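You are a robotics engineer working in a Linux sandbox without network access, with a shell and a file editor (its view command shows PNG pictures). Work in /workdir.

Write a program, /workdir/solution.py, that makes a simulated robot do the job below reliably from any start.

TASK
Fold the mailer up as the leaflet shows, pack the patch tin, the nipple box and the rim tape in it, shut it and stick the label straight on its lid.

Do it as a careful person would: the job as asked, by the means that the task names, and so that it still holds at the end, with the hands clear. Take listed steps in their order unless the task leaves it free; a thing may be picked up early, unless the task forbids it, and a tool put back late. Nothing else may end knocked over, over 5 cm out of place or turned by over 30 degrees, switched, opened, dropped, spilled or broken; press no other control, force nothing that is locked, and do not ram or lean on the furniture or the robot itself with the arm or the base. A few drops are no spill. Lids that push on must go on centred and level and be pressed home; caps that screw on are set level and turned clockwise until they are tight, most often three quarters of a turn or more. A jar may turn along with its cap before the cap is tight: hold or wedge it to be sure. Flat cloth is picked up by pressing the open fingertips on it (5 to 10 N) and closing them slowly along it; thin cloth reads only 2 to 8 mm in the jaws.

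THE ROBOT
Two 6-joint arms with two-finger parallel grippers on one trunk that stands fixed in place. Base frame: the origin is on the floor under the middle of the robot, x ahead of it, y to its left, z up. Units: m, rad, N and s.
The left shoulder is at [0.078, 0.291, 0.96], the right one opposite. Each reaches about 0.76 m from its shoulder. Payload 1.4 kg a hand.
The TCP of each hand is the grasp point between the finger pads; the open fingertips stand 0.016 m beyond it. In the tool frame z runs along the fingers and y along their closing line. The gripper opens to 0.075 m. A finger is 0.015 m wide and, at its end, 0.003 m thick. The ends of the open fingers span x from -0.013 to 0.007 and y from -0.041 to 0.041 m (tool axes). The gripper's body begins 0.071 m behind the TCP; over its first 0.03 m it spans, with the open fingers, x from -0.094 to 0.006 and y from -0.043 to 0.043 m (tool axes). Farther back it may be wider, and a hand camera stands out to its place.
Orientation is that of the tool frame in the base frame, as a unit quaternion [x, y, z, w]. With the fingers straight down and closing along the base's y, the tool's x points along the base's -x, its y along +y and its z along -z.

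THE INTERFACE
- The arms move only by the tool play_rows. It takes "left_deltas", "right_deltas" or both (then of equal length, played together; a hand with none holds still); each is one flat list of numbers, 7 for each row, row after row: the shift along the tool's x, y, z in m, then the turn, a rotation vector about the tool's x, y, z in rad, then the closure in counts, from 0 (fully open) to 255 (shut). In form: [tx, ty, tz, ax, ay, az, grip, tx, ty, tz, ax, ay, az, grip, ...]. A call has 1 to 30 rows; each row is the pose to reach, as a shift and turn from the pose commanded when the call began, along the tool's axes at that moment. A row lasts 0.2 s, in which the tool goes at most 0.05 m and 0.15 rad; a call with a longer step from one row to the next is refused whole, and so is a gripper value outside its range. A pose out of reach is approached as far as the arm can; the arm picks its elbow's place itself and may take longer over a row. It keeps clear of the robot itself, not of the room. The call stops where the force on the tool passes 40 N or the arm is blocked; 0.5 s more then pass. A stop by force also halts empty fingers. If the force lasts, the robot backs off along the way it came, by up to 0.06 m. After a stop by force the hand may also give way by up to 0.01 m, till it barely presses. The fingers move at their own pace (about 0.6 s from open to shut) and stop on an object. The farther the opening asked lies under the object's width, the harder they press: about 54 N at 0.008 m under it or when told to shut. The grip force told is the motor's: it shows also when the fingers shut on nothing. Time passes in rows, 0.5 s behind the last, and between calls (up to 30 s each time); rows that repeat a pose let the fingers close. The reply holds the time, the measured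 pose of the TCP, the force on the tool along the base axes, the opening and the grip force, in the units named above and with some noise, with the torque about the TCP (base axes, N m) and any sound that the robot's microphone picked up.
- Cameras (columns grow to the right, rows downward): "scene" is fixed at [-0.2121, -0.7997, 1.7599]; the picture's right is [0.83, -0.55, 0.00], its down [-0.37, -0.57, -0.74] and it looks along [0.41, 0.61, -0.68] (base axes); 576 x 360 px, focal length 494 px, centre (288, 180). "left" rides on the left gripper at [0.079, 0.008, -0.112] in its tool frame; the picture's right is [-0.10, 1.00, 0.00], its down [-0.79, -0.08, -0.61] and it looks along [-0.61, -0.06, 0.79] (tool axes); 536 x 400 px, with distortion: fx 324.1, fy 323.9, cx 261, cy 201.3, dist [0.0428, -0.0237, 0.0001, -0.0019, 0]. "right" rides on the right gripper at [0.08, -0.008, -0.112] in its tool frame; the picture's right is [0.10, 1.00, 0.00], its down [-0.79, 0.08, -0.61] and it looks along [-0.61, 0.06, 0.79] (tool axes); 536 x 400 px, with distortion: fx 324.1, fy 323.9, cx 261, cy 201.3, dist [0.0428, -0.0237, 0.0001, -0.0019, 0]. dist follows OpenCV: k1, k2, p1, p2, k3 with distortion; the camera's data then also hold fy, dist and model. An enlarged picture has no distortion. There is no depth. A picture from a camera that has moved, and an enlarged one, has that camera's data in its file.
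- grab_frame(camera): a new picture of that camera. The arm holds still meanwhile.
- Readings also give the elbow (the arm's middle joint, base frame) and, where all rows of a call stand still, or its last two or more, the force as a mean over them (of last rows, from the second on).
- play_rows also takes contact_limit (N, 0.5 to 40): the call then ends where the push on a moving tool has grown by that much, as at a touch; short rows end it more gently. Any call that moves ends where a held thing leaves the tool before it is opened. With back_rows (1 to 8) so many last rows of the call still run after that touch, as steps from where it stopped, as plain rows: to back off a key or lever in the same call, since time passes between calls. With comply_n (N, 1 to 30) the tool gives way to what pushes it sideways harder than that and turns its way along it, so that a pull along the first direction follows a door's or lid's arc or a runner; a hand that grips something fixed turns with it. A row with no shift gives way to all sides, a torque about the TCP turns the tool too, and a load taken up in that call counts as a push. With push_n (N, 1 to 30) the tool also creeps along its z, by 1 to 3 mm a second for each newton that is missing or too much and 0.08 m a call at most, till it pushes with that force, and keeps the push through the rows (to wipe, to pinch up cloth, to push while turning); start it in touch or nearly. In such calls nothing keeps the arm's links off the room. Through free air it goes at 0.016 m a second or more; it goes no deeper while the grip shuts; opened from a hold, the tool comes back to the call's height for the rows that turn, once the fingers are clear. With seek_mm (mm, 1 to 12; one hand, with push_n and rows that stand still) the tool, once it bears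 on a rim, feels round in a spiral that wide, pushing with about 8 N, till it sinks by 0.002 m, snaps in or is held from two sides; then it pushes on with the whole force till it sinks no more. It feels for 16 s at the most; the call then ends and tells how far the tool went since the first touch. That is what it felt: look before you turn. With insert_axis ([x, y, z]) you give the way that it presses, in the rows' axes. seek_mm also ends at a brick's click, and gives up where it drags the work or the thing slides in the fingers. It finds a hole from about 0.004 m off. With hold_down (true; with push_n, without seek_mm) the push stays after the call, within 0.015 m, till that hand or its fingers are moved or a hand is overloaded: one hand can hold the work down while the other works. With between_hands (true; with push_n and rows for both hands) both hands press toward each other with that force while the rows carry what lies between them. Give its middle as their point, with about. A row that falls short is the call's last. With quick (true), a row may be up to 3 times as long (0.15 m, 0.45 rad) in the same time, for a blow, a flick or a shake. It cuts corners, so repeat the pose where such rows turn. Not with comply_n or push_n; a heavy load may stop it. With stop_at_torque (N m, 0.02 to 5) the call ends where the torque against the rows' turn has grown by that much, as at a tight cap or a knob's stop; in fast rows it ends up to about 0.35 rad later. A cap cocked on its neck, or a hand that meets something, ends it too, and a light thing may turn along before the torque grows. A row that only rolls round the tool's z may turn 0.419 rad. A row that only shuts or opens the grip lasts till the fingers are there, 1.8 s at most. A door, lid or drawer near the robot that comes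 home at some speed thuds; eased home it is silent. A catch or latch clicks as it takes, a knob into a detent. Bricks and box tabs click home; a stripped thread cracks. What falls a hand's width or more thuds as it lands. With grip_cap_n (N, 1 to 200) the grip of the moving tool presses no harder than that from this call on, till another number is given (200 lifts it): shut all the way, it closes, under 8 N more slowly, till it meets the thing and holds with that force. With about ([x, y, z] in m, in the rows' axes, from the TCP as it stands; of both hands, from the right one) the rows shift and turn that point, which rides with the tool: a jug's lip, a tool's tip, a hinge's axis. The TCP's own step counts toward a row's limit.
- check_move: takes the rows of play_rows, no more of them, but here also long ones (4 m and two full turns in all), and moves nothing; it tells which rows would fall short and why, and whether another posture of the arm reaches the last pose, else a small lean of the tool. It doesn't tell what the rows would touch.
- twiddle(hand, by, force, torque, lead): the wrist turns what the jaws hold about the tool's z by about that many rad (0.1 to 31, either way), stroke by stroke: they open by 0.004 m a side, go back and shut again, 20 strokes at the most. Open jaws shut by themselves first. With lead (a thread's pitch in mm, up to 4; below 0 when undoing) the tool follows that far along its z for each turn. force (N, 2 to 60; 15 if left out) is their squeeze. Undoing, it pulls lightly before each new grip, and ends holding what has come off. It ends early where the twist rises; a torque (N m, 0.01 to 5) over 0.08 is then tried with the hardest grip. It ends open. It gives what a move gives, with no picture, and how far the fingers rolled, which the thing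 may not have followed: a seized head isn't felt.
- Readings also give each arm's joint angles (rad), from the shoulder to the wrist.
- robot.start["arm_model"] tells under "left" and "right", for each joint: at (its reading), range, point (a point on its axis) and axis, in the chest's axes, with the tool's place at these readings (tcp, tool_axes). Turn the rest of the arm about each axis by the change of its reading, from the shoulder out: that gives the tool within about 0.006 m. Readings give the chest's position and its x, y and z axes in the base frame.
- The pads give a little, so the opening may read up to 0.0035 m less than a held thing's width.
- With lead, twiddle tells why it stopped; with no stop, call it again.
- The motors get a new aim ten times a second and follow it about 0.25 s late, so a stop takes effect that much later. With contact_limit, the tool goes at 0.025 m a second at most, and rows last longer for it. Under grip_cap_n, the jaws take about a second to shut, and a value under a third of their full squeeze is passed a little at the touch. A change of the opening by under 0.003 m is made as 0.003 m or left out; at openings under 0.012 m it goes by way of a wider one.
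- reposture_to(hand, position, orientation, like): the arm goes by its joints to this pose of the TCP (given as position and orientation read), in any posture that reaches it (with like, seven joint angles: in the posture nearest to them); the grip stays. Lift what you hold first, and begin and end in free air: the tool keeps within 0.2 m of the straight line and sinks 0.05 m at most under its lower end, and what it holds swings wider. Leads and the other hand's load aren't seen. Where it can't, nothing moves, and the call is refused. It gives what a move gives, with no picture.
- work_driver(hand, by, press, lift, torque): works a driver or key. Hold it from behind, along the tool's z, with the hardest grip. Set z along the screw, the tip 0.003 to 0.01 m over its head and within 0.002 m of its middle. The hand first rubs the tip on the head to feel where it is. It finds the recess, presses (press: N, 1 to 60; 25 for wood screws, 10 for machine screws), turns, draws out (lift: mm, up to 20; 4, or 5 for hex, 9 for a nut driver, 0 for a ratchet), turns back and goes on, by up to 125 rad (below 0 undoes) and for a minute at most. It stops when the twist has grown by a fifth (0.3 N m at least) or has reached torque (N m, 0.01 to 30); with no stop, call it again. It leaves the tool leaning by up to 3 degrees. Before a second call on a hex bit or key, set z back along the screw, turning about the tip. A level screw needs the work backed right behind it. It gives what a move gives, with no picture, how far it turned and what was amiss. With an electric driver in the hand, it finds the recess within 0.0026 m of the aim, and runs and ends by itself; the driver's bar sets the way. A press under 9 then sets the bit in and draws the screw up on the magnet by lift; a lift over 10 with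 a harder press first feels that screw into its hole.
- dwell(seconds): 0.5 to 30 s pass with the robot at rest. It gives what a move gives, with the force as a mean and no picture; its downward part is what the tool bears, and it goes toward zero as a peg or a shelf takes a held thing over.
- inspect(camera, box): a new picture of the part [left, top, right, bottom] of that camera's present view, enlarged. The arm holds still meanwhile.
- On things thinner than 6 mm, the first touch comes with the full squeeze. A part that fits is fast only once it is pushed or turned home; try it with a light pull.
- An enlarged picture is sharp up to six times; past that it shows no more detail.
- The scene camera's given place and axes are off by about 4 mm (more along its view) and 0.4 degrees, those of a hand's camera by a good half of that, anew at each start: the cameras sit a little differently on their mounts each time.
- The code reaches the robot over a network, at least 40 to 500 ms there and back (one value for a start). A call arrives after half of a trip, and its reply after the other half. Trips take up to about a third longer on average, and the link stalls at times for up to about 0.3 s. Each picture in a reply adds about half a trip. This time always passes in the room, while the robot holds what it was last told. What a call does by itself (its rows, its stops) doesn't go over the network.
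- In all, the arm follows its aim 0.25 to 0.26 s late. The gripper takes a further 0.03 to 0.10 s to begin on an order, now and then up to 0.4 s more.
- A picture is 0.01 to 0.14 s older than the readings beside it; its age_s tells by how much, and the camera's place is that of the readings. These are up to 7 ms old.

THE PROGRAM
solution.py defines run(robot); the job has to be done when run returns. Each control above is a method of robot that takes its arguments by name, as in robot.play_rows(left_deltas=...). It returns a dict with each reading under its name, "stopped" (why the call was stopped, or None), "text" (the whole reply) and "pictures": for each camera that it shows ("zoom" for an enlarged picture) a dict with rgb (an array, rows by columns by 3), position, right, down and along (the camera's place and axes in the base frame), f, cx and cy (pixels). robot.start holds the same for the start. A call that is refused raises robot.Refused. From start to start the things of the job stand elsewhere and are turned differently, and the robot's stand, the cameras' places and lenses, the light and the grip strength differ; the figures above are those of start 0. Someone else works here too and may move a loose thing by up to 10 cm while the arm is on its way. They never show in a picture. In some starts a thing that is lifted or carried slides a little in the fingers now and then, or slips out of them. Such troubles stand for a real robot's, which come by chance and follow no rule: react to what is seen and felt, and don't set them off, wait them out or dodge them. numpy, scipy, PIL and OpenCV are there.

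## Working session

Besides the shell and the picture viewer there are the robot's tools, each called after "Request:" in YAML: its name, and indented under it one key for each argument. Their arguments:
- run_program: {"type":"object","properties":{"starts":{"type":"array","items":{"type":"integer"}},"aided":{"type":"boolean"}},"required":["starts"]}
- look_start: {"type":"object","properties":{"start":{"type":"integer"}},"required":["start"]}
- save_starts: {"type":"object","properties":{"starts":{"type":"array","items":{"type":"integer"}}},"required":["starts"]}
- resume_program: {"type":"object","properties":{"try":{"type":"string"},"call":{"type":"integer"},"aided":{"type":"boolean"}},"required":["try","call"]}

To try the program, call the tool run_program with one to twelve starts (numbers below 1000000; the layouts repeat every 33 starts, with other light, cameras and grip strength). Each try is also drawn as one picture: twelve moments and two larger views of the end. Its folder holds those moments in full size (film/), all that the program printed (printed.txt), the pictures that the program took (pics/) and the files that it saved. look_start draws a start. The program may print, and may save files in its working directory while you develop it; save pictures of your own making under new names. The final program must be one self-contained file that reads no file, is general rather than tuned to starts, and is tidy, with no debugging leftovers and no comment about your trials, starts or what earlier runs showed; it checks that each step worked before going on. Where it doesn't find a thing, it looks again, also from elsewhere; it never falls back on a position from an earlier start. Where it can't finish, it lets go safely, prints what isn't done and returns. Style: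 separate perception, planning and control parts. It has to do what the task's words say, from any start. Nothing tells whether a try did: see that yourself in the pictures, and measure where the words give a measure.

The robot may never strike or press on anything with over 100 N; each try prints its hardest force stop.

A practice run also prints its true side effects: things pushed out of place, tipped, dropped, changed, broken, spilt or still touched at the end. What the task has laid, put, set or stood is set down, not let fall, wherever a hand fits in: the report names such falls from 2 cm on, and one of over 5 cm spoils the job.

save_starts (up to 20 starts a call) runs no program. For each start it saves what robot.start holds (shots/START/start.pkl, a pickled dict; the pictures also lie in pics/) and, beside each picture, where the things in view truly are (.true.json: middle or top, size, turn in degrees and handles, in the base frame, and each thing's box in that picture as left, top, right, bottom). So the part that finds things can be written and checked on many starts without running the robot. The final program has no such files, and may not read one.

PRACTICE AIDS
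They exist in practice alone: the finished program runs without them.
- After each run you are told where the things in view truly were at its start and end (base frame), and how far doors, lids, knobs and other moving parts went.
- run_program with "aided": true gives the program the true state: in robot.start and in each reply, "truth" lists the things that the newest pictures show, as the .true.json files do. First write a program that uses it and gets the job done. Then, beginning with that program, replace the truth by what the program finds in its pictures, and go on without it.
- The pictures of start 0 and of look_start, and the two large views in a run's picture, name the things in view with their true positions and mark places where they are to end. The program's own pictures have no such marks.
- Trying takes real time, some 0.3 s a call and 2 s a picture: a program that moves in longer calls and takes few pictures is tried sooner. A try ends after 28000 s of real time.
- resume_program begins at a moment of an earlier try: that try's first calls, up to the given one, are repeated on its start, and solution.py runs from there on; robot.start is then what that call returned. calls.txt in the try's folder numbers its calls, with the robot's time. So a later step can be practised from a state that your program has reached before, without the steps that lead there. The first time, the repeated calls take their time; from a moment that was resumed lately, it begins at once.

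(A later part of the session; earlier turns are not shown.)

```bash
cd /workdir && cat p/e_rig.py p/l_steps.py p/z_run.py
```

```text
# ---------------------------------------------------------------- control

ROW = 0.2


class Rig:
    """Moves both arms along paths of true hand poses."""

    def __init__(self, robot):
        self.robot = robot
        self.left, self.right = self.arms = [Arm(side, robot.start) for side in ("left", "right")]
        self.clicks = 0

    def other(self, arm):
        return self.right if arm is self.left else self.left

    def take(self, reply):
        """Takes a reply's readings and sounds in."""
        for arm in self.arms:
            arm.read(reply)
        self.clicks += sum(line.count("click") for line in reply["text"].splitlines() if line.startswith("heard:"))
        return reply

    @staticmethod
    def paced(arm, stations, speed, spin):
        """Rows of motor angles from the first station through the others, at an even pace."""
        q = np.vstack(stations)
        q = np.vstack([np.linspace(a, b, 1 + int(np.abs(b - a).max() / 0.04), endpoint=False) for a, b in zip(q, q[1:])] + [q[-1]])
        T = arm.linkage.forward(q)[0]
        distance, angle = gap(T[:-1], T[1:])
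        cost = np.maximum.reduce([distance / speed, angle / spin, np.abs(np.diff(q, axis=0)).max(1) / 0.9, 0 * angle + 1e-6])
        clock = np.r_[0, np.cumsum(cost)]
        ticks = np.linspace(0, clock[-1], 1 + int(np.ceil(clock[-1] / ROW)))[1:]
        return np.stack([np.interp(ticks, clock, joint) for joint in q.T], 1)

    def play(self, arm, track, openings=None, **options):
        """Plays rows of motor angles. That card slips out of the jaws only matters where they are meant to be shut on it,
        and that a row falls short only where it is far from the end. A stop also ends the other hand's press."""
        track = np.asarray(track)
        openings = np.clip(np.broadcast_to(arm.opening if openings is None else openings, len(track)), 0, OPEN)
        while len(track):
            q, opening = track[:30], openings[:30]
            steps = untwist(inv(arm.linkage.forward(arm.aim_q)[0]) @ arm.linkage.forward(q)[0])
            reply = self.take(self.robot.play_rows(**{arm.side + "_deltas": np.c_[steps, 255 * (1 - opening / OPEN)].ravel().tolist()}, **options))
            stopped, short = reply["stopped"], re.search(r"row (\d+):[^)]*short by", reply["text"])
            done = np.abs(q - arm.q).max(1).argmin() + 1 if stopped else int(short[1]) if short else len(q)
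            arm.aim_q, arm.opening = arm.q if stopped or short else q[-1], float(opening[done - 1])
            arm.trail += list(q[:done])
            if short and gap(arm.aim, arm.true(track[-1]))[0] > 0.015:
                raise Trouble(f"the {arm.side} hand falls short")
            if stopped:
                touched, slid = "as was asked" in stopped, "left the tool" in stopped and arm.opening > 0 and arm.load is None
                other = self.other(arm)
                press, other.aim_q = other.aim_q, other.q
                if not (touched or slid):
                    raise Trouble(stopped.split(";")[0])
                self.play(other, self.paced(other, [other.aim_q, press], 0.06, 0.5))
            if short or (stopped and touched):
                return
            track, openings = track[done:], openings[done:]

    def realign(self, arm):
        """Rows count from the robot's own aim, which a stop leaves somewhere near; in free air this sets it exactly again."""
        T = arm.linkage.forward(arm.aim_q)[0]
        distance, angle = gap(arm.at, arm.aim)
        if distance > 0.0025 or angle > 0.015:
            with contextlib.suppress(self.robot.Refused):
                self.take(self.robot.reposture_to(hand=arm.side, position=T[:3, 3].tolist(), like=arm.angles,
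                                                  orientation=Rotation.from_matrix(T[:3, :3]).as_quat().tolist()))

    def rows(self, arm, stations, speed=0.08, spin=0.6):
        """Rows that take the hand along straight lines through the poses."""
        T = np.concatenate([arm.aim[None], np.reshape(stations, (-1, 4, 4))])
        distance, angle = gap(T[:-1], T[1:])
        counts = 1 + np.maximum(distance / 0.015, angle / 0.08).astype(int)
        q = arm.solve(np.concatenate([blend(a, b, np.arange(1, n + 1) / n) for a, b, n in zip(T, T[1:], counts)]))
        if arm.linkage.room(q[-1]) < -0.1 or arm.linkage.room(q).min() < -0.15:
            raise Trouble(f"the {arm.side} hand cannot reach {np.round(T[-1, :3, 3], 3)}")
        return self.paced(arm, [arm.aim_q, q], speed, spin)

    def move(self, arm, *stations, speed=0.08, spin=0.6, opening=None, **options):
        rows = self.rows(arm, np.concatenate([np.reshape(T, (-1, 4, 4)) for T in stations]), speed, spin)
        self.play(arm, rows, opening, **options)

    def trim(self, arm, T, within=0.001):
        """Makes up for what the soft joints leave between the hand and the pose; gives that allowance."""
        for _ in range(3):
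            miss = arm.solve(T) - arm.q
            if norm(place(arm.at, TIP) - place(T, TIP)) < within and gap(arm.at, T)[1] < 0.02:
                break
            self.play(arm, [arm.aim_q + 0.8 * miss])
        return arm.aim @ inv(T)

    def bear(self, arm, stations, limit):
        """Goes through the poses in small steps, until the hand pushes with this force."""
        for q in self.rows(arm, stations, 0.0075):
            if norm(arm.force) < limit:
                self.play(arm, [q])

    def swing(self, arm, legs, opening=None):
        """Goes by the joints along a route's legs, fast only on the middle one; the fingers move on that one too."""
        rows, openings, arm.trail = [arm.aim_q], [], [arm.aim_q]
        for leg, speed, width in zip(legs, (0.06, 0.2, 0.05), (None, opening, opening)):
            if np.abs(np.array(leg) - rows[-1]).max() > 1e-6 or leg is legs[1]:
                rows += list(self.paced(arm, [rows[-1], *leg], speed, 0.68))
                openings += [arm.opening if width is None else width] * (len(rows) - 1 - len(openings))
        self.play(arm, rows[1:], openings)

    def retreat(self, arm, length=0.06):
        """Goes back by so much along the way that the hand came."""
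        if arm.trail:
            way = np.array(arm.trail[::-1])
            far = np.flatnonzero(gap(arm.true(way), arm.at)[0] > length)
            self.play(arm, self.paced(arm, [arm.aim_q, way[:far[0] + 1 if len(far) else None]], 0.06, 0.5))

    def grip(self, arm, opening, **options):
        self.play(arm, [arm.aim_q], opening, **options)

    def wait(self, seconds):
        self.take(self.robot.dwell(seconds=seconds))



class Job(Hands):
    """The steps of the leaflet. Each is repeated until the cameras show that it is done."""

    def attempt(self, work):
        """Does a piece of work. After a mishap it frees the hands, looks at the mailer and tells what went wrong."""
        try:
            work()
            return ""
        except Trouble as trouble:
            print("TROUBLE", trouble)  # dev
            self.let_go()
            self.look()
            return f" ({trouble})"

    def until(self, failure, done, work, tries=4):
        cause = ""
        for _ in range(tries):
            if done():
                return
            cause = self.attempt(work) or cause
        if not done():
            raise Trouble(failure + cause)

    def pinch_up(self, failure, done, plan, wish):
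        margins = [3 * MM, 1.5 * MM, 4.5 * MM, 0, 6 * MM, 2 * MM, 4 * MM, -MM]
        self.until(failure, done, lambda: self.pinch(self.planned(plan, wish), margins.pop(0)), len(margins))

    def raise_front(self):
        wish = 0.38, 0.02
        self.pinch_up("the front wall does not come off the table", lambda: self.mailer["front"] > 13, Planner.front_start, wish)
        self.until("the front wall does not stay up", lambda: self.mailer["front"] > 76,
                   lambda: self.sweep(self.planned(Planner.front_sweep, wish), 5, 25))

    def raise_back(self):
        wish = 0.33, 0.03

        def raised(planner, mailer):
            ears = sorted(BACK_EARS, key=lambda name: -mailer[name])
            return first(planner.back_raise(mailer, ear) for ear in ears if mailer[ear] > 13 or mailer["back"] > 20)

        self.pinch_up("no back ear comes off the table",
                      lambda: max(self.mailer[ear] for ear in BACK_EARS) > 13 or self.mailer["back"] > 20, Planner.back_start, wish)
        self.until("the back wall does not stay up", lambda: self.mailer["back"] > 70, lambda: self.lead(self.planned(raised, wish), 8, 50), 7)

    def turn_ears_in(self):
        for ear in BACK_EARS + FRONT_EARS:
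            self.until("an ear does not stay in", lambda: self.mailer[ear] > 62,
                       lambda: self.sweep(self.planned(partial(Planner.ear_sweep, ear=ear), (0.37, 0.02)), 1, 2))

    def roll_sides(self):
        for side in SIDES:
            self.until("a side wall does not click home", lambda: self.mailer["outer", side] > 76,
                       lambda: self.roll(self.planned(partial(Planner.roll, side=side), (0.38, 0.02 * side))), 6)
            self.firm |= finished(side)
            self.mailer = self.mailer.bent(self.firm)
        self.firm |= {"front": 89, "back": 90}
        self.mailer = self.mailer.bent(self.firm)

    def pack(self):
        for spare in self.spares.values():
            self.until(f"the {spare.name} is not in the mailer", partial(self.packed, spare), partial(self.fetch, spare), 6)
            self.space.things.pop(spare.name, None)

    def packed(self, spare):
        """Tells whether the spare was last seen in the mailer, clear of where the wings and the flap will be."""
        items(self)  # dev
        within = inside(PACKING_ROOM, apply(inv(self.mailer.T), spare.points())[:, :2])
        return within.all() or (within.any() and not self.planner.pack(self.mailer, spare))

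    def fetch(self, spare):
        """Puts a spare in its slot and looks at it there; one that lies awkwardly for that is first laid down anew."""
        wish = 0.36, -0.03
        self.locate(spare.name, spare.T)
        try:
            stroke = self.planned(partial(Planner.pack, spare=spare), wish)
        except NoRoom:
            stroke = self.planner.turn_spare(self.mailer, spare, self.mailer.bent({}, shift(*wish, self.mailer.T[2, 3]) @ turn(EZ, -90)))
        laid = self.transfer(stroke, spare)
        self.look()
        self.locate(spare.name, laid)

    def crease_lid(self):
        wish = 0.385, -0.11
        for side in SIDES:
            wing = "wing", side
            self.until("a wing does not fold", lambda: self.mailer[wing] > 30,
                       lambda: self.lead(self.planned(partial(Planner.wing_fold, wing=wing), wish), 1))
            self.until("a wing does not stay folded", lambda: self.mailer[wing] > 78,
                       lambda: self.crimp(self.planned(partial(Planner.crimp, wing=wing), wish)))
        self.until("the flap does not fold", lambda: self.mailer["flap"] > 42, lambda: self.lead(self.planned(Planner.flap_fold, wish), 3))

    def shut(self):
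        """Shuts the lid at a place where the label can then be put on."""
        self.locate("label", self.label)
        self.rest_both()
        self.until("the lid does not stay shut", lambda: self.mailer["lid"] > 76,
                   lambda: self.tuck(self.planned(partial(Planner.last_tuck, label=self.label), (0.38, 0.02))))
        self.firm |= SHUT
        self.mailer = self.mailer.bent(self.firm)

    def stick_label(self):
        def take():
            self.locate("label", self.label)
            self.rest_both()
            stroke = self.planner.labelling(self.mailer, self.label)
            if not stroke:
                raise Trouble("the hands find no way to take the label")
            self.peel(stroke)
            laid.append(self.lay(stroke))
            self.release(stroke)

        def rub():
            self.tap(self.planned(lambda planner, mailer: planner.rubbing(mailer, mailer.T @ on_lid), (0.38, 0.02)))
            laid.clear()

        laid = []
        self.until("the label does not get onto the lid", lambda: laid, take, 3)
        on_lid = inv(self.mailer.T) @ laid[0]
        self.until("the label is not pressed on", lambda: not laid, rub, 3)
        self.look()
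        goal = label_place(self.mailer)
        pattern = label_pattern(goal[2, 3])
        seen, score = pattern.find([self.overlook(goal[:3, 3])], pattern.area(goal[:3, 3], 0.03), goal)
        lshot(self, "end", goal[:3, 3]); print("label", untwist(inv(goal) @ seen) * [1e3, 1e3, 1e3, 0, 0, 57.3], "%.2f" % score)  # dev
        if score < SURE or gap(seen, goal)[0] > 0.015 or gap(seen, goal)[1] > 0.1:
            raise Trouble("the label does not sit straight on the lid")


def run(robot):
    job = Job(robot)
    steps = [("find the things", job.survey), ("find the things", job.scout), ("raise the front wall", job.raise_front),
             ("raise the back wall", job.raise_back), ("turn the ears in", job.turn_ears_in), ("roll the side walls", job.roll_sides),
             ("pack the spares", job.pack), ("fold the wings and the flap", job.crease_lid), ("shut the lid", job.shut),
             ("stick the label on", job.stick_label)]
    for index, (_, step) in enumerate(steps):
        try:
            step()
        except (Trouble, robot.Refused) as trouble:
            print(f"Stopped: {trouble}. Not done: {', '.join(dict.fromkeys(name for name, _ in steps[index:]))}.")
            break
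    with contextlib.suppress(Trouble, robot.Refused):
        job.let_go()
        job.rest_both(high=True)
```

```bash
cd /workdir && cat p/j_job.py p/f_things.py p/g_eyes.py dev.py x/f1.py x/r2.py b.sh
```

```text
# ---------------------------------------------------------------- the job

class Bench:
    """What is known of the bench, and the moves and looks that all steps share."""

    def __init__(self, robot):
        self.rig = Rig(robot)
        self.eyes = Eyes(self.rig)
        self.space = Space(TABLE)
        self.planner = Planner(self.space, self.rig.arms)
        self.mailer = self.label = self.holder = None
        self.firm, self.spares = {}, spares()

    def others(self, arm):
        other = self.rig.other(arm)
        return arm_points(other, other.aim_q, other.opening)

    def obstacles(self):
        return np.vstack([self.space.fixed()] + ([self.mailer.points()] if self.mailer else []))

    def go(self, arm, T, opening=None, insist=True):
        """Takes a hand through free air to a pose; if it insists, an idle hand that bars the way goes high up first."""
        route = partial(self.space.route, arm, arm.solve(T), max(arm.opening, opening or 0), self.obstacles())
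        try:
            legs = route(self.others(arm))
        except Trouble:
            if not insist or self.holder not in (None, arm):
                raise
            self.rest(self.rig.other(arm), True)
            legs = route(self.others(arm))
        self.rig.swing(arm, legs, opening)

    def rest(self, arm, high=False):
        """Takes a hand out of the way: high up, or to where it sees the mailer."""
        eye = self.eyes.wide.T[:3, 3]
        T = rest_pose(arm, eye, MIDDLE) if high else watch_pose(self.space, arm, eye, self.mailer, self.others(arm))
        distance, angle = gap(arm.aim, T)
        if distance > 0.03 or angle > 0.1:
            self.go(arm, T, insist=not high)
        self.rig.realign(arm)
        if arm.opening < 0.045:
            self.rig.grip(arm, OPEN)

    def rest_both(self, high=False):
        for arm in sorted(self.rig.arms, key=lambda arm: arm.aim[2, 3] + arm.sign * arm.aim[1, 3]):
            self.rest(arm, high)

    def track(self):
        views = [self.eyes.scene(self.mailer.points(), 0.04)] + [self.eyes.hand(arm) for arm in self.rig.arms]
        return Track(self.mailer, views, self.firm)

    def look(self, *worked):
        """Measures the mailer anew; `worked` are the creases that were bent since the last look."""
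        lost = False
        for _ in range(4):
            self.rest_both(lost)
            track, guess = self.track(), self.mailer
            mailer = track.shape(CREASES if lost else worked)
            lost = track.share(PANELS) < 0.33
            if not lost:
                self.mailer = mailer
                if gap(mailer.T, guess.T)[0] < 0.035:
                    return
        raise Trouble("the mailer is lost from sight")

    def confirm(self):
        """Makes sure that the mailer still lies where it was seen."""
        distance, angle = gap(self.track().fit.mailer.T, self.mailer.T)
        if distance > 0.012 or angle > 0.12:
            raise Trouble("the mailer has been moved")

    def seek_blank(self):
        """The flat blank as the scene camera sees it, and that view. Failing its own, a hand's view tells it where to look."""
        for arm in (None, *self.rig.arms):
            blank = Mailer(find_blank(self.eyes.hand(arm) if arm else self.eyes.scene(MIDDLE, 0.04)))
            wide = self.eyes.scene(blank.points(), 0.04)
            fit = Fit(blank, [wide], doubts(0.03, 4), (25, 16, 10, 6, 4, 3, 2, 2))
            if fit.found.sum() > 0.4 * fit.expected.sum():
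                return fit.mailer, wide
        raise Trouble("the mailer's blank is not in sight")

    def calibrate(self, blank):
        """Finds both arms' errors from how the hands see the blank in many postures; gives the blank's true pose."""
        arms, T = self.rig.arms, blank.T
        sightings, fingertips = {arm: [] for arm in arms}, {}
        for arm in arms:
            tips = []
            for viewpoint in survey_poses(self.space, arm, blank.T, self.others(arm), 7):
                self.go(arm, viewpoint, OPEN)
                view = self.eyes.hand(arm)
                seen = sight_blank(view, blank.bent({}, T), len(sightings[arm]) < 3)
                tips.append(sight_fingertips(view, arm.mount))
                fingertips[arm] = np.ma.median(np.ma.masked_invalid(tips), 0).filled(np.nan)
                if seen:
                    sightings[arm].append((view, *seen))
                    T = adjust(arms, sightings, fingertips, T)
            self.rest(arm, True)
        return T if all(len(found) > 3 for found in sightings.values()) else None

    def survey(self):
        """Finds the blank and, from how the cameras see it, the errors of both arms and of the scene camera."""
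        self.rest_both(True)
        blank, _ = self.seek_blank()
        for _ in range(3):
            before, T = blank.T, self.calibrate(blank)
            blank, wide = self.seek_blank()
            if T is not None and gap(before, blank.T)[0] < 0.004:
                self.mailer = Mailer(T)
                self.space.front = self.mailer.points()[:, 0].min()
                return self.eyes.correct_scene(wide, Fit(self.mailer, [wide], doubts(), (20, 14, 9, 6, 4, 3, 2, 2)).cameras[0])
            for arm in self.rig.arms:
                arm.errors = arm.usual_errors()
        raise Trouble("the hands' cameras do not make the blank out")

    def scout(self):
        """Looks over both sides of the table for the spares, the label and what else must not be touched."""
        views, found = [], {name: [] for name in PATTERNS}
        for arm in self.rig.arms:
            middle = vec(0.44, 0.35 * arm.sign, TABLE)
            side = [self.eyes.scene(middle + grid((-0.24, 0.24), (-0.27, 0.27), (0, 0.1)).T)]
            for y in (0.24, 0.4, 0.58):
                self.go(arm, scout_pose(self.space, arm, vec(0.42, y * arm.sign, TABLE), self.obstacles(), self.others(arm)), OPEN)
                side.append(self.eyes.hand(arm))
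            self.rest(arm, True)
            for (name, pattern), view in itertools.product(PATTERNS.items(), side):
                T, score = pattern.find([view], pattern.area(middle, (0.24, 0.28)))
                found[name] += [(score + (view is not side[0]), T)] * int(score > SURE)
            views += side
        self.scouted = views  # dev
        for name, candidates in found.items():
            print("scout", name, [(T[:2, 3] * 1000, round(float(score), 2)) for score, T in candidates])  # dev
            if candidates:
                self.note(name, max(candidates, key=lambda pair: pair[0])[1])
        driver = find_driver(views)
        if driver is not None:
            self.space.things["driver"] = driver_points(driver)
        for name in PATTERNS:
            if not found[name]:
                self.locate(name, pose(self.row().mean(0)) if name in self.spares and len(self.row()) else None)
        self.space.things["tray"] = tray_points(self.row())

    def row(self):
        """The places of the spares that have been seen."""
        return np.array([spare.T[:3, 3] for spare in self.spares.values() if spare.T is not None])

    def note(self, name, top):
        """Takes note of where the top of a spare or the label was seen."""
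        if name == "label":
            self.label, self.space.things["feeder"] = top, feeder_points(top)
        else:
            self.spares[name].lies(top)
            self.space.things[name] = self.spares[name].points()

    def overlook(self, target, slant=(0, 0), arm=None):
        """The view of a hand that goes above the target."""
        arm = arm or max(self.rig.arms, key=lambda arm: arm.sign * target[1])
        if self.holder is None:
            self.rest(self.rig.other(arm))
        self.go(arm, overlook_pose(self.space, arm, target, slant, self.obstacles(), self.others(arm)), OPEN)
        return self.eyes.hand(arm)

    def haunts(self, pattern, last):
        """Where to look for a thing: where it was, where the scene camera suggests, in the mailer, and all over the table."""
        if last is not None:
            yield last[:3, 3]
        self.rest_both(high=True)
        yield pattern.find([self.eyes.scene()], pattern.area((0.45, 0), (0.27, 0.6)))[0][:3, 3]
        yield self.mailer.T[:3, 3]
        yield from grid((0.3, 0.52), (-0.4, -0.15, 0.15, 0.4), [TABLE]).T

    def locate(self, name, last):
        """Finds a spare or the label from close above; as shiny things glare, from more than one side if need be."""
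        pattern = PATTERNS[name]
        for spot in self.haunts(pattern, last):
            for slant in ((0, 0), (0.35, 0), (0.1, 0.3), (0.1, -0.3)):
                view = self.overlook(vec(*spot[:2], pattern.height), slant)
                view.hide(self.mailer.raised(), 0.002)
                T, score = pattern.find([view], pattern.area(spot, 0.16))
                keepview(view, "locate"); print("locate", name, T[:2, 3] * 1000, "%.0f %.2f" % (heading(T), score))  # dev
                if score > SURE and norm((T[:3, 3] - spot)[:2]) < 0.05:
                    return self.note(name, T)
                spot = T[:3, 3] if score > SURE else spot
        raise Trouble(f"the {name} is not in sight")


# ---------------------------------------------------------------- perception: the other things

LIGHT, YELLOW, GREEN, BLUE = np.array([(1, 1, 1), (1.5, 1.5, -3), (-1.5, 3, -1.5), (-3, 0, 3)]) / 3


class Pattern:
    """How a thing's flat top looks. Each mark is an outline (mm), a colour that is stronger within it than around it,
    and the contrast at which it counts in full. `period` is the turn after which the pattern looks the same."""

    def __init__(self, height, marks, period=360, where=None):
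        rims = [rim_points(outline * MM, np.clip(cv2.arcLength(outline.astype(np.float32), True) / 22, 6, 12) * MM) for outline, _, _ in marks]
        points, ways = (np.vstack(part) for part in zip(*rims))
        kept = where(points) if where else slice(None)
        self.marks = np.repeat(np.eye(len(marks)), [len(rim[0]) for rim in rims], 0)[kept]
        self.colours = self.marks @ [colour / contrast for _, colour, contrast in marks]
        self.points, self.outward = vec(*points[kept].T, 0), vec(ways[kept, 1], -ways[kept, 0], 0)
        self.height, self.period, self.radius = height, period, norm(self.points).max()

    def score(self, views, T, width=0.0012):
        """How well the views bear the pattern out at each pose, 1 at best. Colours are taken `width` either side of the lines."""
        total, count = np.zeros((2, len(T), self.marks.shape[1]))
        pairs = np.vstack([self.points - width * self.outward, self.points + width * self.outward])
        for view in views:
            distance = np.median(norm(T[:, :3, 3] - view.T[:3, 3]))
            soft = cv2.GaussianBlur(view.rgb.astype(np.float32), (0, 0), max(0.5, 0.45 * width * view.f[0] / distance))
            near = np.flatnonzero((np.abs(view.project(T[:, :3, 3]) - view.size / 2) < 0.6 * view.size).all(1))
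            for part in np.array_split(near, len(near) // 4000 + 1):
                pixels = view.project(apply(T[part], pairs)).reshape(len(part), 2, len(self.points), 2)
                (within, beyond), seen = np.moveaxis(sample(soft, pixels), 1, 0), view.shows(pixels).all(1)
                contrast = dot(within - beyond, self.colours) / ((within + beyond) @ LIGHT + 30)
                total[part] += (np.tanh(contrast) * seen) @ self.marks
                count[part] += seen @ self.marks
        scores = total / np.maximum(count, 0.75 * self.marks.sum(0))
        return (scores.mean(1) + scores.min(1)) / 2

    def find(self, views, places, like=None):
        """The pattern's likeliest level pose at or near these points, which lie up to a quarter of its radius apart, and its score.
        `like` is a pose that is known to be turned about the same way."""
        step = self.radius / 4
        turns = np.arange(0, max(self.period, 1), 20.0) if like is None else heading(like) + np.array([-20, 0, 20])
        T = (pose(places)[:, None] @ turn(EZ, turns)).reshape(-1, 4, 4)
        for kept in (40, 12, 4, 1, 1):
            T = T[np.argsort(-self.score(views, T, np.clip(0.6 * step, 0.0012, 0.009)))[:kept]]
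            step /= 2.2
            x, y, angle = grid(*[np.arange(-2, 3) * step] * 2, np.degrees(np.arange(-2, 3) * step / self.radius) if self.period else [0])
            T = (T[:, None] @ shift(x, y) @ turn(EZ, angle)).reshape(-1, 4, 4)
        scores = self.score(views, T)
        return T[scores.argmax()], scores.max()

    def area(self, middle, span):
        """Places for `find` within a span (in x and y) of a point."""
        step = self.radius / 4
        return vec(*middle[:2], self.height) + grid(*[np.arange(-int(half / step), int(half / step) + 1) * step for half in np.broadcast_to(span, 2)], [0]).T


CIRCLE = vec(cosd(np.arange(0, 360, 20)), sind(np.arange(0, 360, 20))) / 2
PRINT, BARCODE = SQUARE * (49, 15) + (0, 7.5), SQUARE * (67, 18) + (0, -24)
SURE = 0.48


def label_pattern(height, raised=0):
    """The label at this height; without its front row and one side, if that side's corner is raised."""
    flat = (lambda P: (raised * P[:, 0] < THIRD[0] / 2) & (P[:, 1] > -THIRD[1] / 2 - 0.003)) if raised else None
    return Pattern(height, [(SQUARE * LABEL / MM, LIGHT, 0.2), (BARCODE, -LIGHT, 0.08)][:1 if raised else 2], where=flat)


PATTERNS = {
    "rim tape": Pattern(TABLE + 0.02, [(CIRCLE * 52.6, YELLOW, 0.25), (CIRCLE * 32, -YELLOW, 0.25)], 0),
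    "nipple box": Pattern(TABLE + 0.021, [(SQUARE * (58, 40), LIGHT, 0.15), (PRINT, -LIGHT, 0.15), (PRINT, BLUE, 0.06)]),
    "patch tin": Pattern(TABLE + 0.02, [(SQUARE * (70, 42), GREEN, 0.15), (SQUARE * (55, 16) + (0, 7.5), LIGHT, 0.15)]),
    "label": label_pattern(TABLE + 0.075)}


def find_driver(views):
    """The foot of the blue driver that stands upright on the bench, or None if no view shows it."""
    feet = grid(np.arange(0.2, 0.7, 0.004), np.arange(-0.75, 0.75, 0.004), [TABLE]).T
    handle, votes = feet[:, None] + np.linspace(0.075, 0.115, 5)[:, None] * EZ, 0
    for view in views:
        pixels = view.project(handle)
        red, green, blue = np.moveaxis(sample(cv2.GaussianBlur(view.rgb.astype(np.float32), (0, 0), 1.5), pixels), -1, 0)
        votes = votes + (np.clip((blue - (red + green) / 2) / (blue + 20) / 0.15 - 1, -0.3, 1) * view.shows(pixels)).mean(1)
    best = (votes > 0.9 * votes.max()) & (norm(feet - feet[votes.argmax()]) < 0.04)
    print("driver", feet[best].mean(0) * 1000, votes.max())  # dev
    return feet[best].mean(0) if votes.max() > 0.45 else None

class Eyes:
    """Takes pictures and gives each its camera's true pose and a mask of the arms."""

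    def __init__(self, rig):
        self.rig = rig
        self.wide = View(rig.robot.start["pictures"]["scene"])
        self.scene_error = np.eye(4)
        self.scene_doubt = np.r_[0.004, 0.004, 0.008, [0.007] * 3]
        for arm in rig.arms:
            view = View(rig.robot.start["pictures"].get(arm.side) or self.grab(arm.side))
            arm.mount = inv(arm.linkage.forward(arm.q)[0]) @ view.T

    def grab(self, camera):
        return self.rig.robot.grab_frame(camera=camera)["pictures"][camera]

    def zoom(self, camera, pixels, size):
        """An enlarged picture of the part around these pixels."""
        low, high = pixels.min(0), pixels.max(0)
        half = size * np.clip(((high - low) / size).max() / 2, 0.085, 0.5)
        middle = np.clip((low + high) / 2, half, size - half)
        box = [int(round(value)) for value in (*(middle - half), *(middle + half))]
        return self.rig.robot.inspect(camera=camera, box=box)["pictures"]["zoom"]

    def scene(self, points=None, spare=0.02):
        """The scene camera's picture, enlarged round the points if there are any."""
        if points is None:
            view = View(self.grab("scene"))
        else:
            around = (points[:, None] + spare * np.vstack([np.eye(3), -np.eye(3)])).reshape(-1, 3)
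            view = View(self.zoom("scene", self.wide.project(around, self.scene_error @ self.wide.T), self.wide.size))
        view.T, view.doubt = self.scene_error @ view.T, self.scene_doubt
        for arm in self.rig.arms:
            view.hide(arm_parts(arm, arm.q, arm.width), 0.008)
        return view

    def correct_scene(self, view, error):
        """Takes note of by how much the scene camera was off in this view."""
        self.scene_error = view.T @ twist(error) @ inv(view.T) @ self.scene_error
        self.scene_doubt = np.full(6, 0.0003)

    def hand(self, arm):
        view, other = View(self.grab(arm.side)), self.rig.other(arm)
        view.q = arm.linkage.inverse(view.T @ inv(arm.mount))
        view.T = arm.camera(view.q)
        view.hide([apply(arm.true(view.q), part) for part in hand_parts(arm.width)[:5]])
        view.hide(arm_parts(other, other.q, other.width), 0.008)
        return view


import pickle, time
np.set_printoptions(precision=1, suppress=True, linewidth=200)
exec(open('/workdir/truth.py').read())
class Spy:
    def __init__(self, robot):
        self._r = robot; self.start = robot.start; self.Refused = robot.Refused; self.n = 0; self.truth = {}; self.last = []; self.t = 0
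        self._note(robot.start)
    def _note(self, r):
        if r.get("pictures") and r.get("truth") is not None:
            self.last = r["truth"]
            for t in self.last: self.truth[t["name"]] = t
        self.t = r.get("time", self.t)
        for t in r.get("truth") or []:
            if t["name"] == "mailer" and not r.get("pictures"):
                with open("trace.txt", "a") as f: builtins.print(self.n, t["centre"], t["yaw"], t["tilt"], " ".join(f"{tag(crease_of(x['name']))}={x['now']:.0f}" for x in r["truth"] if "now" in x and x["name"].startswith("mailer") and abs(x["now"]) > 2), file=f)
    def __getattr__(self, name):
        def call(**kw):
            r = getattr(self._r, name)(**kw); self.n += 1; self._note(r)
            if r.get("stopped") and name != "check_move": print(f"  [{self.n}] stopped:", r["stopped"])
            if name in ("play_rows", "reposture_to", "dwell"):
                for l in r["text"].split("\n"):
                    if not l.startswith(("left_", "right_", "time:", "chest ", "left joints allow", "right joints allow", "stopped", "stops so far")): print(f"  [{self.n}] TEXT", l[:300])
            return r
        return call
def freeze(o, seen=None):
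    seen = {} if seen is None else seen
    if id(o) in seen: return ("@", id(o))
    if isinstance(o, Spy) or type(o).__name__ == "Dummy": return ("robot",)
    if type(o).__name__ in globals() and hasattr(o, "__dict__") and not isinstance(o, type):
        seen[id(o)] = o
        return ("obj", id(o), type(o).__name__, freeze(o.__dict__, seen))
    if isinstance(o, dict): return ("dict", [(freeze(k, seen), freeze(v, seen)) for k, v in o.items()])
    if isinstance(o, (list, tuple)): return (type(o).__name__, [freeze(v, seen) for v in o])
    return ("val", o)
def thaw(f, robot, seen=None):
    seen = {} if seen is None else seen
    k = f[0]
    if k == "@": return seen[f[1]]
    if k == "robot": return robot
    if k == "val": return f[1]
    if k == "obj":
        cls = globals()["Job" if f[2] in ("Bench",) and "Job" in globals() else f[2]]
        o = seen[f[1]] = cls.__new__(cls); o.__dict__.update(thaw(f[3], robot, seen)); return o
    if k == "dict": return {thaw(a, robot, seen): thaw(b, robot, seen) for a, b in f[1]}
    return (list if k == "list" else tuple)(thaw(v, robot, seen) for v in f[1])
def save(b, name, quiet=False):
    wide = b.eyes.wide; b.eyes.wide = View.__new__(View); b.eyes.wide.__dict__.update({k: v for k, v in wide.__dict__.items() if k in ("T", "f", "centre", "dist", "size")})
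    pickle.dump((b.rig.robot.n, freeze(b)), open(name + ".pkl", "wb")); b.eyes.wide = wide
    if not quiet: print("SAVED", name, "after call", b.rig.robot.n, "t=%.0f" % b.rig.robot.t)
def restore(robot, path):
    n, f = pickle.load(open(path if path[0] == "/" else "/workdir/runs/" + path, "rb")); robot.n = n
    return thaw(f, robot)
NSHOT = [0]
def shot(b, label, at=None, w=0.2, arm=None):
    """Picture for me; returns the true mailer."""
    NSHOT[0] += 1
    at = place(b.mailer.T, np.array([0, 0, 0.04]) if at is None else np.array(at) * MM)
    v = b.eyes.hand(arm) if arm else b.eyes.scene(at[None], w * 0.62)
    cv2.imwrite(f"s{NSHOT[0]:02d}_{label}.png", v.rgb[:, :, ::-1])
    t = true_mailer(b.rig.robot.last, b.mailer)
    listed = {crease_of(x["name"]) for x in b.rig.robot.last if "now" in x}
    print(f"  [{b.rig.robot.n}] {label}: true", " ".join(f"{tag(c)}={t[c]:.0f}" for c in CREASES if c in listed and abs(t[c]) > 2), show(t, 999))
    return t
def state(b, arm, label="", point=TIP):
    Mi = inv(b.mailer.T); tip = lambda T: place(Mi @ T, point) * 1e3
    print(f"  [{b.rig.robot.n}] {label} {arm.side[0]} tip", tip(arm.at), "aim-at", tip(arm.aim) - tip(arm.at), "F", Mi[:3, :3] @ arm.force, "w %.1f sq %.0f" % (arm.width * 1e3, arm.squeeze))
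def pack_view(v):
    d = dict(v.__dict__); d.pop("tan"); d.pop("warmth"); d["rgb"] = cv2.imencode(".png", v.rgb)[1]; d["hidden"] = cv2.imencode(".png", v.hidden)[1]; return d
def unpack_view(d):
    v = View.__new__(View); v.__dict__.update(d); v.rgb = cv2.imdecode(d["rgb"], 1); v.hidden = cv2.imdecode(d["hidden"], 0)
    red, _, blue = cv2.split(cv2.GaussianBlur(v.rgb.astype(np.float32), (0, 0), 0.7)); v.tan, v.warmth = red - blue, (red - blue) / (red + 10); return v
MISFIT = [0]; AID = False; VERBOSE = False; SHOTS = True
def keepview(v, label):
    NSHOT[0] += 1; cv2.imwrite(f"s{NSHOT[0]:02d}_{label}.png", v.rgb[:, :, ::-1]); pickle.dump(pack_view(v), open(f"s{NSHOT[0]:02d}_{label}.view", "wb"))
def lshot(b, label, P, arm=None, w=0.09):
    NSHOT[0] += 1
    v = b.eyes.hand(arm) if arm else b.eyes.scene(P[None], w)
    cv2.imwrite(f"s{NSHOT[0]:02d}_{label}.png", v.rgb[:, :, ::-1])
    t = [t for t in b.rig.robot.last if t["name"] == "label"]
    if t and not arm:
        t = t[0]; Mi = inv(b.mailer.T)
        print("  ", label, "true label", place(Mi, t["centre"]) * 1e3, "yaw %.1f" % wrap(t["yaw"] - heading(b.mailer.T)), t["tilt"], t["foot_top_z"])
def _wrap(cls, name, after=None, before=None):
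    f = getattr(cls, name)
    def g(self, *a, **k):
        if before: before(self, *a, **k)
        r = f(self, *a, **k)
        if after: after(self, r, *a, **k)
        return r
    setattr(cls, name, g)
LAST = {}
def _tracked(b, r): LAST["track"], LAST["guess"] = r, b.mailer
def _before_look(b, *w): b.rig.robot.truth = {}
def _looked(b, r, *worked):
    spy, guess, track = b.rig.robot, LAST["guess"], LAST["track"]; NSHOT[0] += 1
    cv2.imwrite(f"s{NSHOT[0]:02d}_look.png", track.views[0].rgb[:, :, ::-1])
    true = {crease_of(x["name"]): x["now"] for x in spy.truth.values() if "now" in x and x["name"].startswith("mailer")}
    pickle.dump(([pack_view(v) for v in track.views], guess.__dict__, b.mailer.__dict__, true, worked), open(f"s{NSHOT[0]:02d}_look.look", "wb"))
    wrong = {c: v for c, v in true.items() if abs(v - b.mailer[c]) > 6 and c not in b.firm}
    print(f"[{spy.n}] t={spy.t:.0f} s{NSHOT[0]}:", show(b.mailer.bent(dict.fromkeys(b.firm, 0)), 3), "%.2f" % track.share(PANELS), "WRONG " + " ".join(f"{tag(c)}={v:.0f}" for c, v in wrong.items()) if wrong else "")
    if AID: b.mailer = b.mailer.bent({c: v for c, v in true.items() if c not in b.firm})
    if SHOTS: save(b, "s%02d" % NSHOT[0], True)
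def _waited(rig, r, seconds):
    b = LAST.get("job")
    if b and seconds >= 2 and SHOTS: shot(b, "wait")
_wrap(Bench, "track", _tracked); _wrap(Bench, "look", _looked, _before_look); _wrap(Rig, "wait", _waited)
for _n in ("shove", "pinch", "sweep", "lead", "roll", "crimp", "tuck", "transfer", "peel", "tap"):
    _wrap(Hands, _n, None, lambda b, s, *a, _n=_n, **k: tell(_n, s))
def begin(robot):
    b = LAST["job"] = Job(Spy(robot)); b.survey(); print("misfit %.2f" % MISFIT[0]); b.scout()
    pickle.dump(([pack_view(v) for v in b.scouted], b.space.things), open("scout.views", "wb")); b.scouted = None
    return b
def auto(robot, *paths):
    def off(p):
        b = restore(Spy(robot), p + ".pkl")
        return sum(norm(arm.linkage.forward(arm.q)[0][:3, 3] - robot.start[arm.side + "_position"]) for arm in b.rig.arms)
    path = min(paths, key=off); print("from", path, "%.4f" % off(path))
    b = LAST["job"] = restore(Spy(robot), path + ".pkl"); b.planner = Planner(b.space, b.rig.arms); NSHOT[0] = 0
    return b
def layout(n):
    import json
    out = {}
    for c in ("scene", "left", "right"):
        d = json.load(open(f"/workdir/shots/{n % 33}/pics/000_{c}.true.json"))
        for t in (d if isinstance(d, list) else d["things"]): out[t["name"]] = t
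    return list(out.values())
def keep(b, name):
    b.eyes.scene(b.mailer.points()); save(b, name)
def desc(s): return '%s %s %s room %.0f' % (s.arm.side, tag(s.panel), [round(v, 3) if abs(v) < 1 else round(v) for v in s.x.tolist()], s.room * 1e3)
def tell(what, s): print(what, desc(s), "| " + desc(s.hold) if s.hold else "", show(s.shapes[-1], 999) if gap(s.shapes[0].T, s.shapes[-1].T)[0] > 0.005 else "")
import builtins, traceback
def print(*a, **k):
    with open("log.txt", "a") as f: builtins.print(*a, **k, file=f)
def guarded(f):
    def run(robot):
        t0 = time.time()
        try: f(robot)
        except Exception as e: print(traceback.format_exc()[-900:]); builtins.print("FAILED", repr(e))
        builtins.print("real %.0f s, cpu %.0f s" % (time.time() - t0, time.process_time()))
    return run

def items(b):
    for n in ("rim tape", "nipple box", "patch tin"):
        t = b.rig.robot.truth.get(n)
        if t: print("   ", n, place(inv(b.mailer.T), t["centre"]) * 1e3, "yaw %.0f" % wrap(t["yaw"] - heading(b.mailer.T), 180), "tilt", t["tilt"])
def steps(b, first=None):
    names = ["raise_front", "raise_back", "turn_ears_in", "roll_sides", "pack", "crease_lid", "shut", "stick_label"]
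    for name in names[names.index(first or names[0]):]:
        print("==", name); getattr(b, name)(); builtins.print(name, end=" ")
    b.rest_both(); print("== DONE"); builtins.print("DONE")
BOX = {"front": 89, "back": 90, **{(k, s): v for s in SIDES for k, v in (("front ear", 90), ("back ear", 90), ("outer", 90), ("top", 80), ("inner", 100))}}
def _took(rig, r, reply):
    b = LAST.get("job")
    if b and b.mailer and (("short by" in reply["text"]) or (reply.get("stopped") and "passed its limit" in reply["stopped"])):
        for arm in rig.arms: state(b, arm, "STOP")
        shot(b, "STOP", w=0.4)
_wrap(Rig, "take", _took)

@guarded
def run(robot):
    b = begin(robot); b.look(); steps(b)

def seat_tabs(self, stroke):
    rig, arm, (high,), (home,) = self.rig, stroke.arm, stroke["high"], stroke["home"]; side = stroke.panel[1]
    def rep(l):
        self.eyes.scene(place(self.mailer.T, vec(0, 0, 0.04))[None], 0.12); t = true_mailer(rig.robot.last, self.mailer)
        state(self, arm, "%-8s o %.1f t %.1f b %.1f" % (l, t["outer", side], t["top", side], t["top", side] + t["inner", side]))
    allowance = rig.trim(arm, stroke["bend"][-1], 0.002)
    rig.move(arm, allowance @ shift(z=0.005) @ high, speed=0.015, opening=0, grip_cap_n=40); rep("closed")
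    felt = pose((place(arm.at, TIP) - place(high, TIP)) * [1, 1, 0])
    rig.move(arm, felt @ arm.pushing(high, -4 * EZ), speed=0.015); rep("loaded")
    for cap in (20, 14, 10, 7, 5, 3):
        rig.grip(arm, 0, grip_cap_n=cap); rep(f"cap{cap}")
    rig.move(arm, felt @ arm.pushing(home, -3 * EZ), speed=0.015); rep("slid")
    rig.grip(arm, stroke.opening("clear")); rep("open")
    rig.move(arm, felt @ high, felt @ stroke["clear"])
    if not rig.clicks:
        above, top = felt @ stroke["top"]
        rig.move(arm, above, opening=0, grip_cap_n=30)
        allowance = rig.trim(arm, above)
        rig.move(arm, allowance @ top, allowance @ arm.pushing(top, -8 * EZ), speed=0.02); rep("pressed")
        rig.move(arm, allowance @ top)
    rig.move(arm, stroke["out"])
Hands.seat_tabs = seat_tabs
@guarded
def run(robot):
    b = auto(robot, "079_start4/s28", "079_start21/s34", "079_start29/s34"); b.rig.wait(0.5); b.rest_both()
    b.roll_sides()
#!/bin/bash
cd /workdir; cat p/[a-y]_*.py dev.py "$@" > solution.py; python3 -m py_compile solution.py
```

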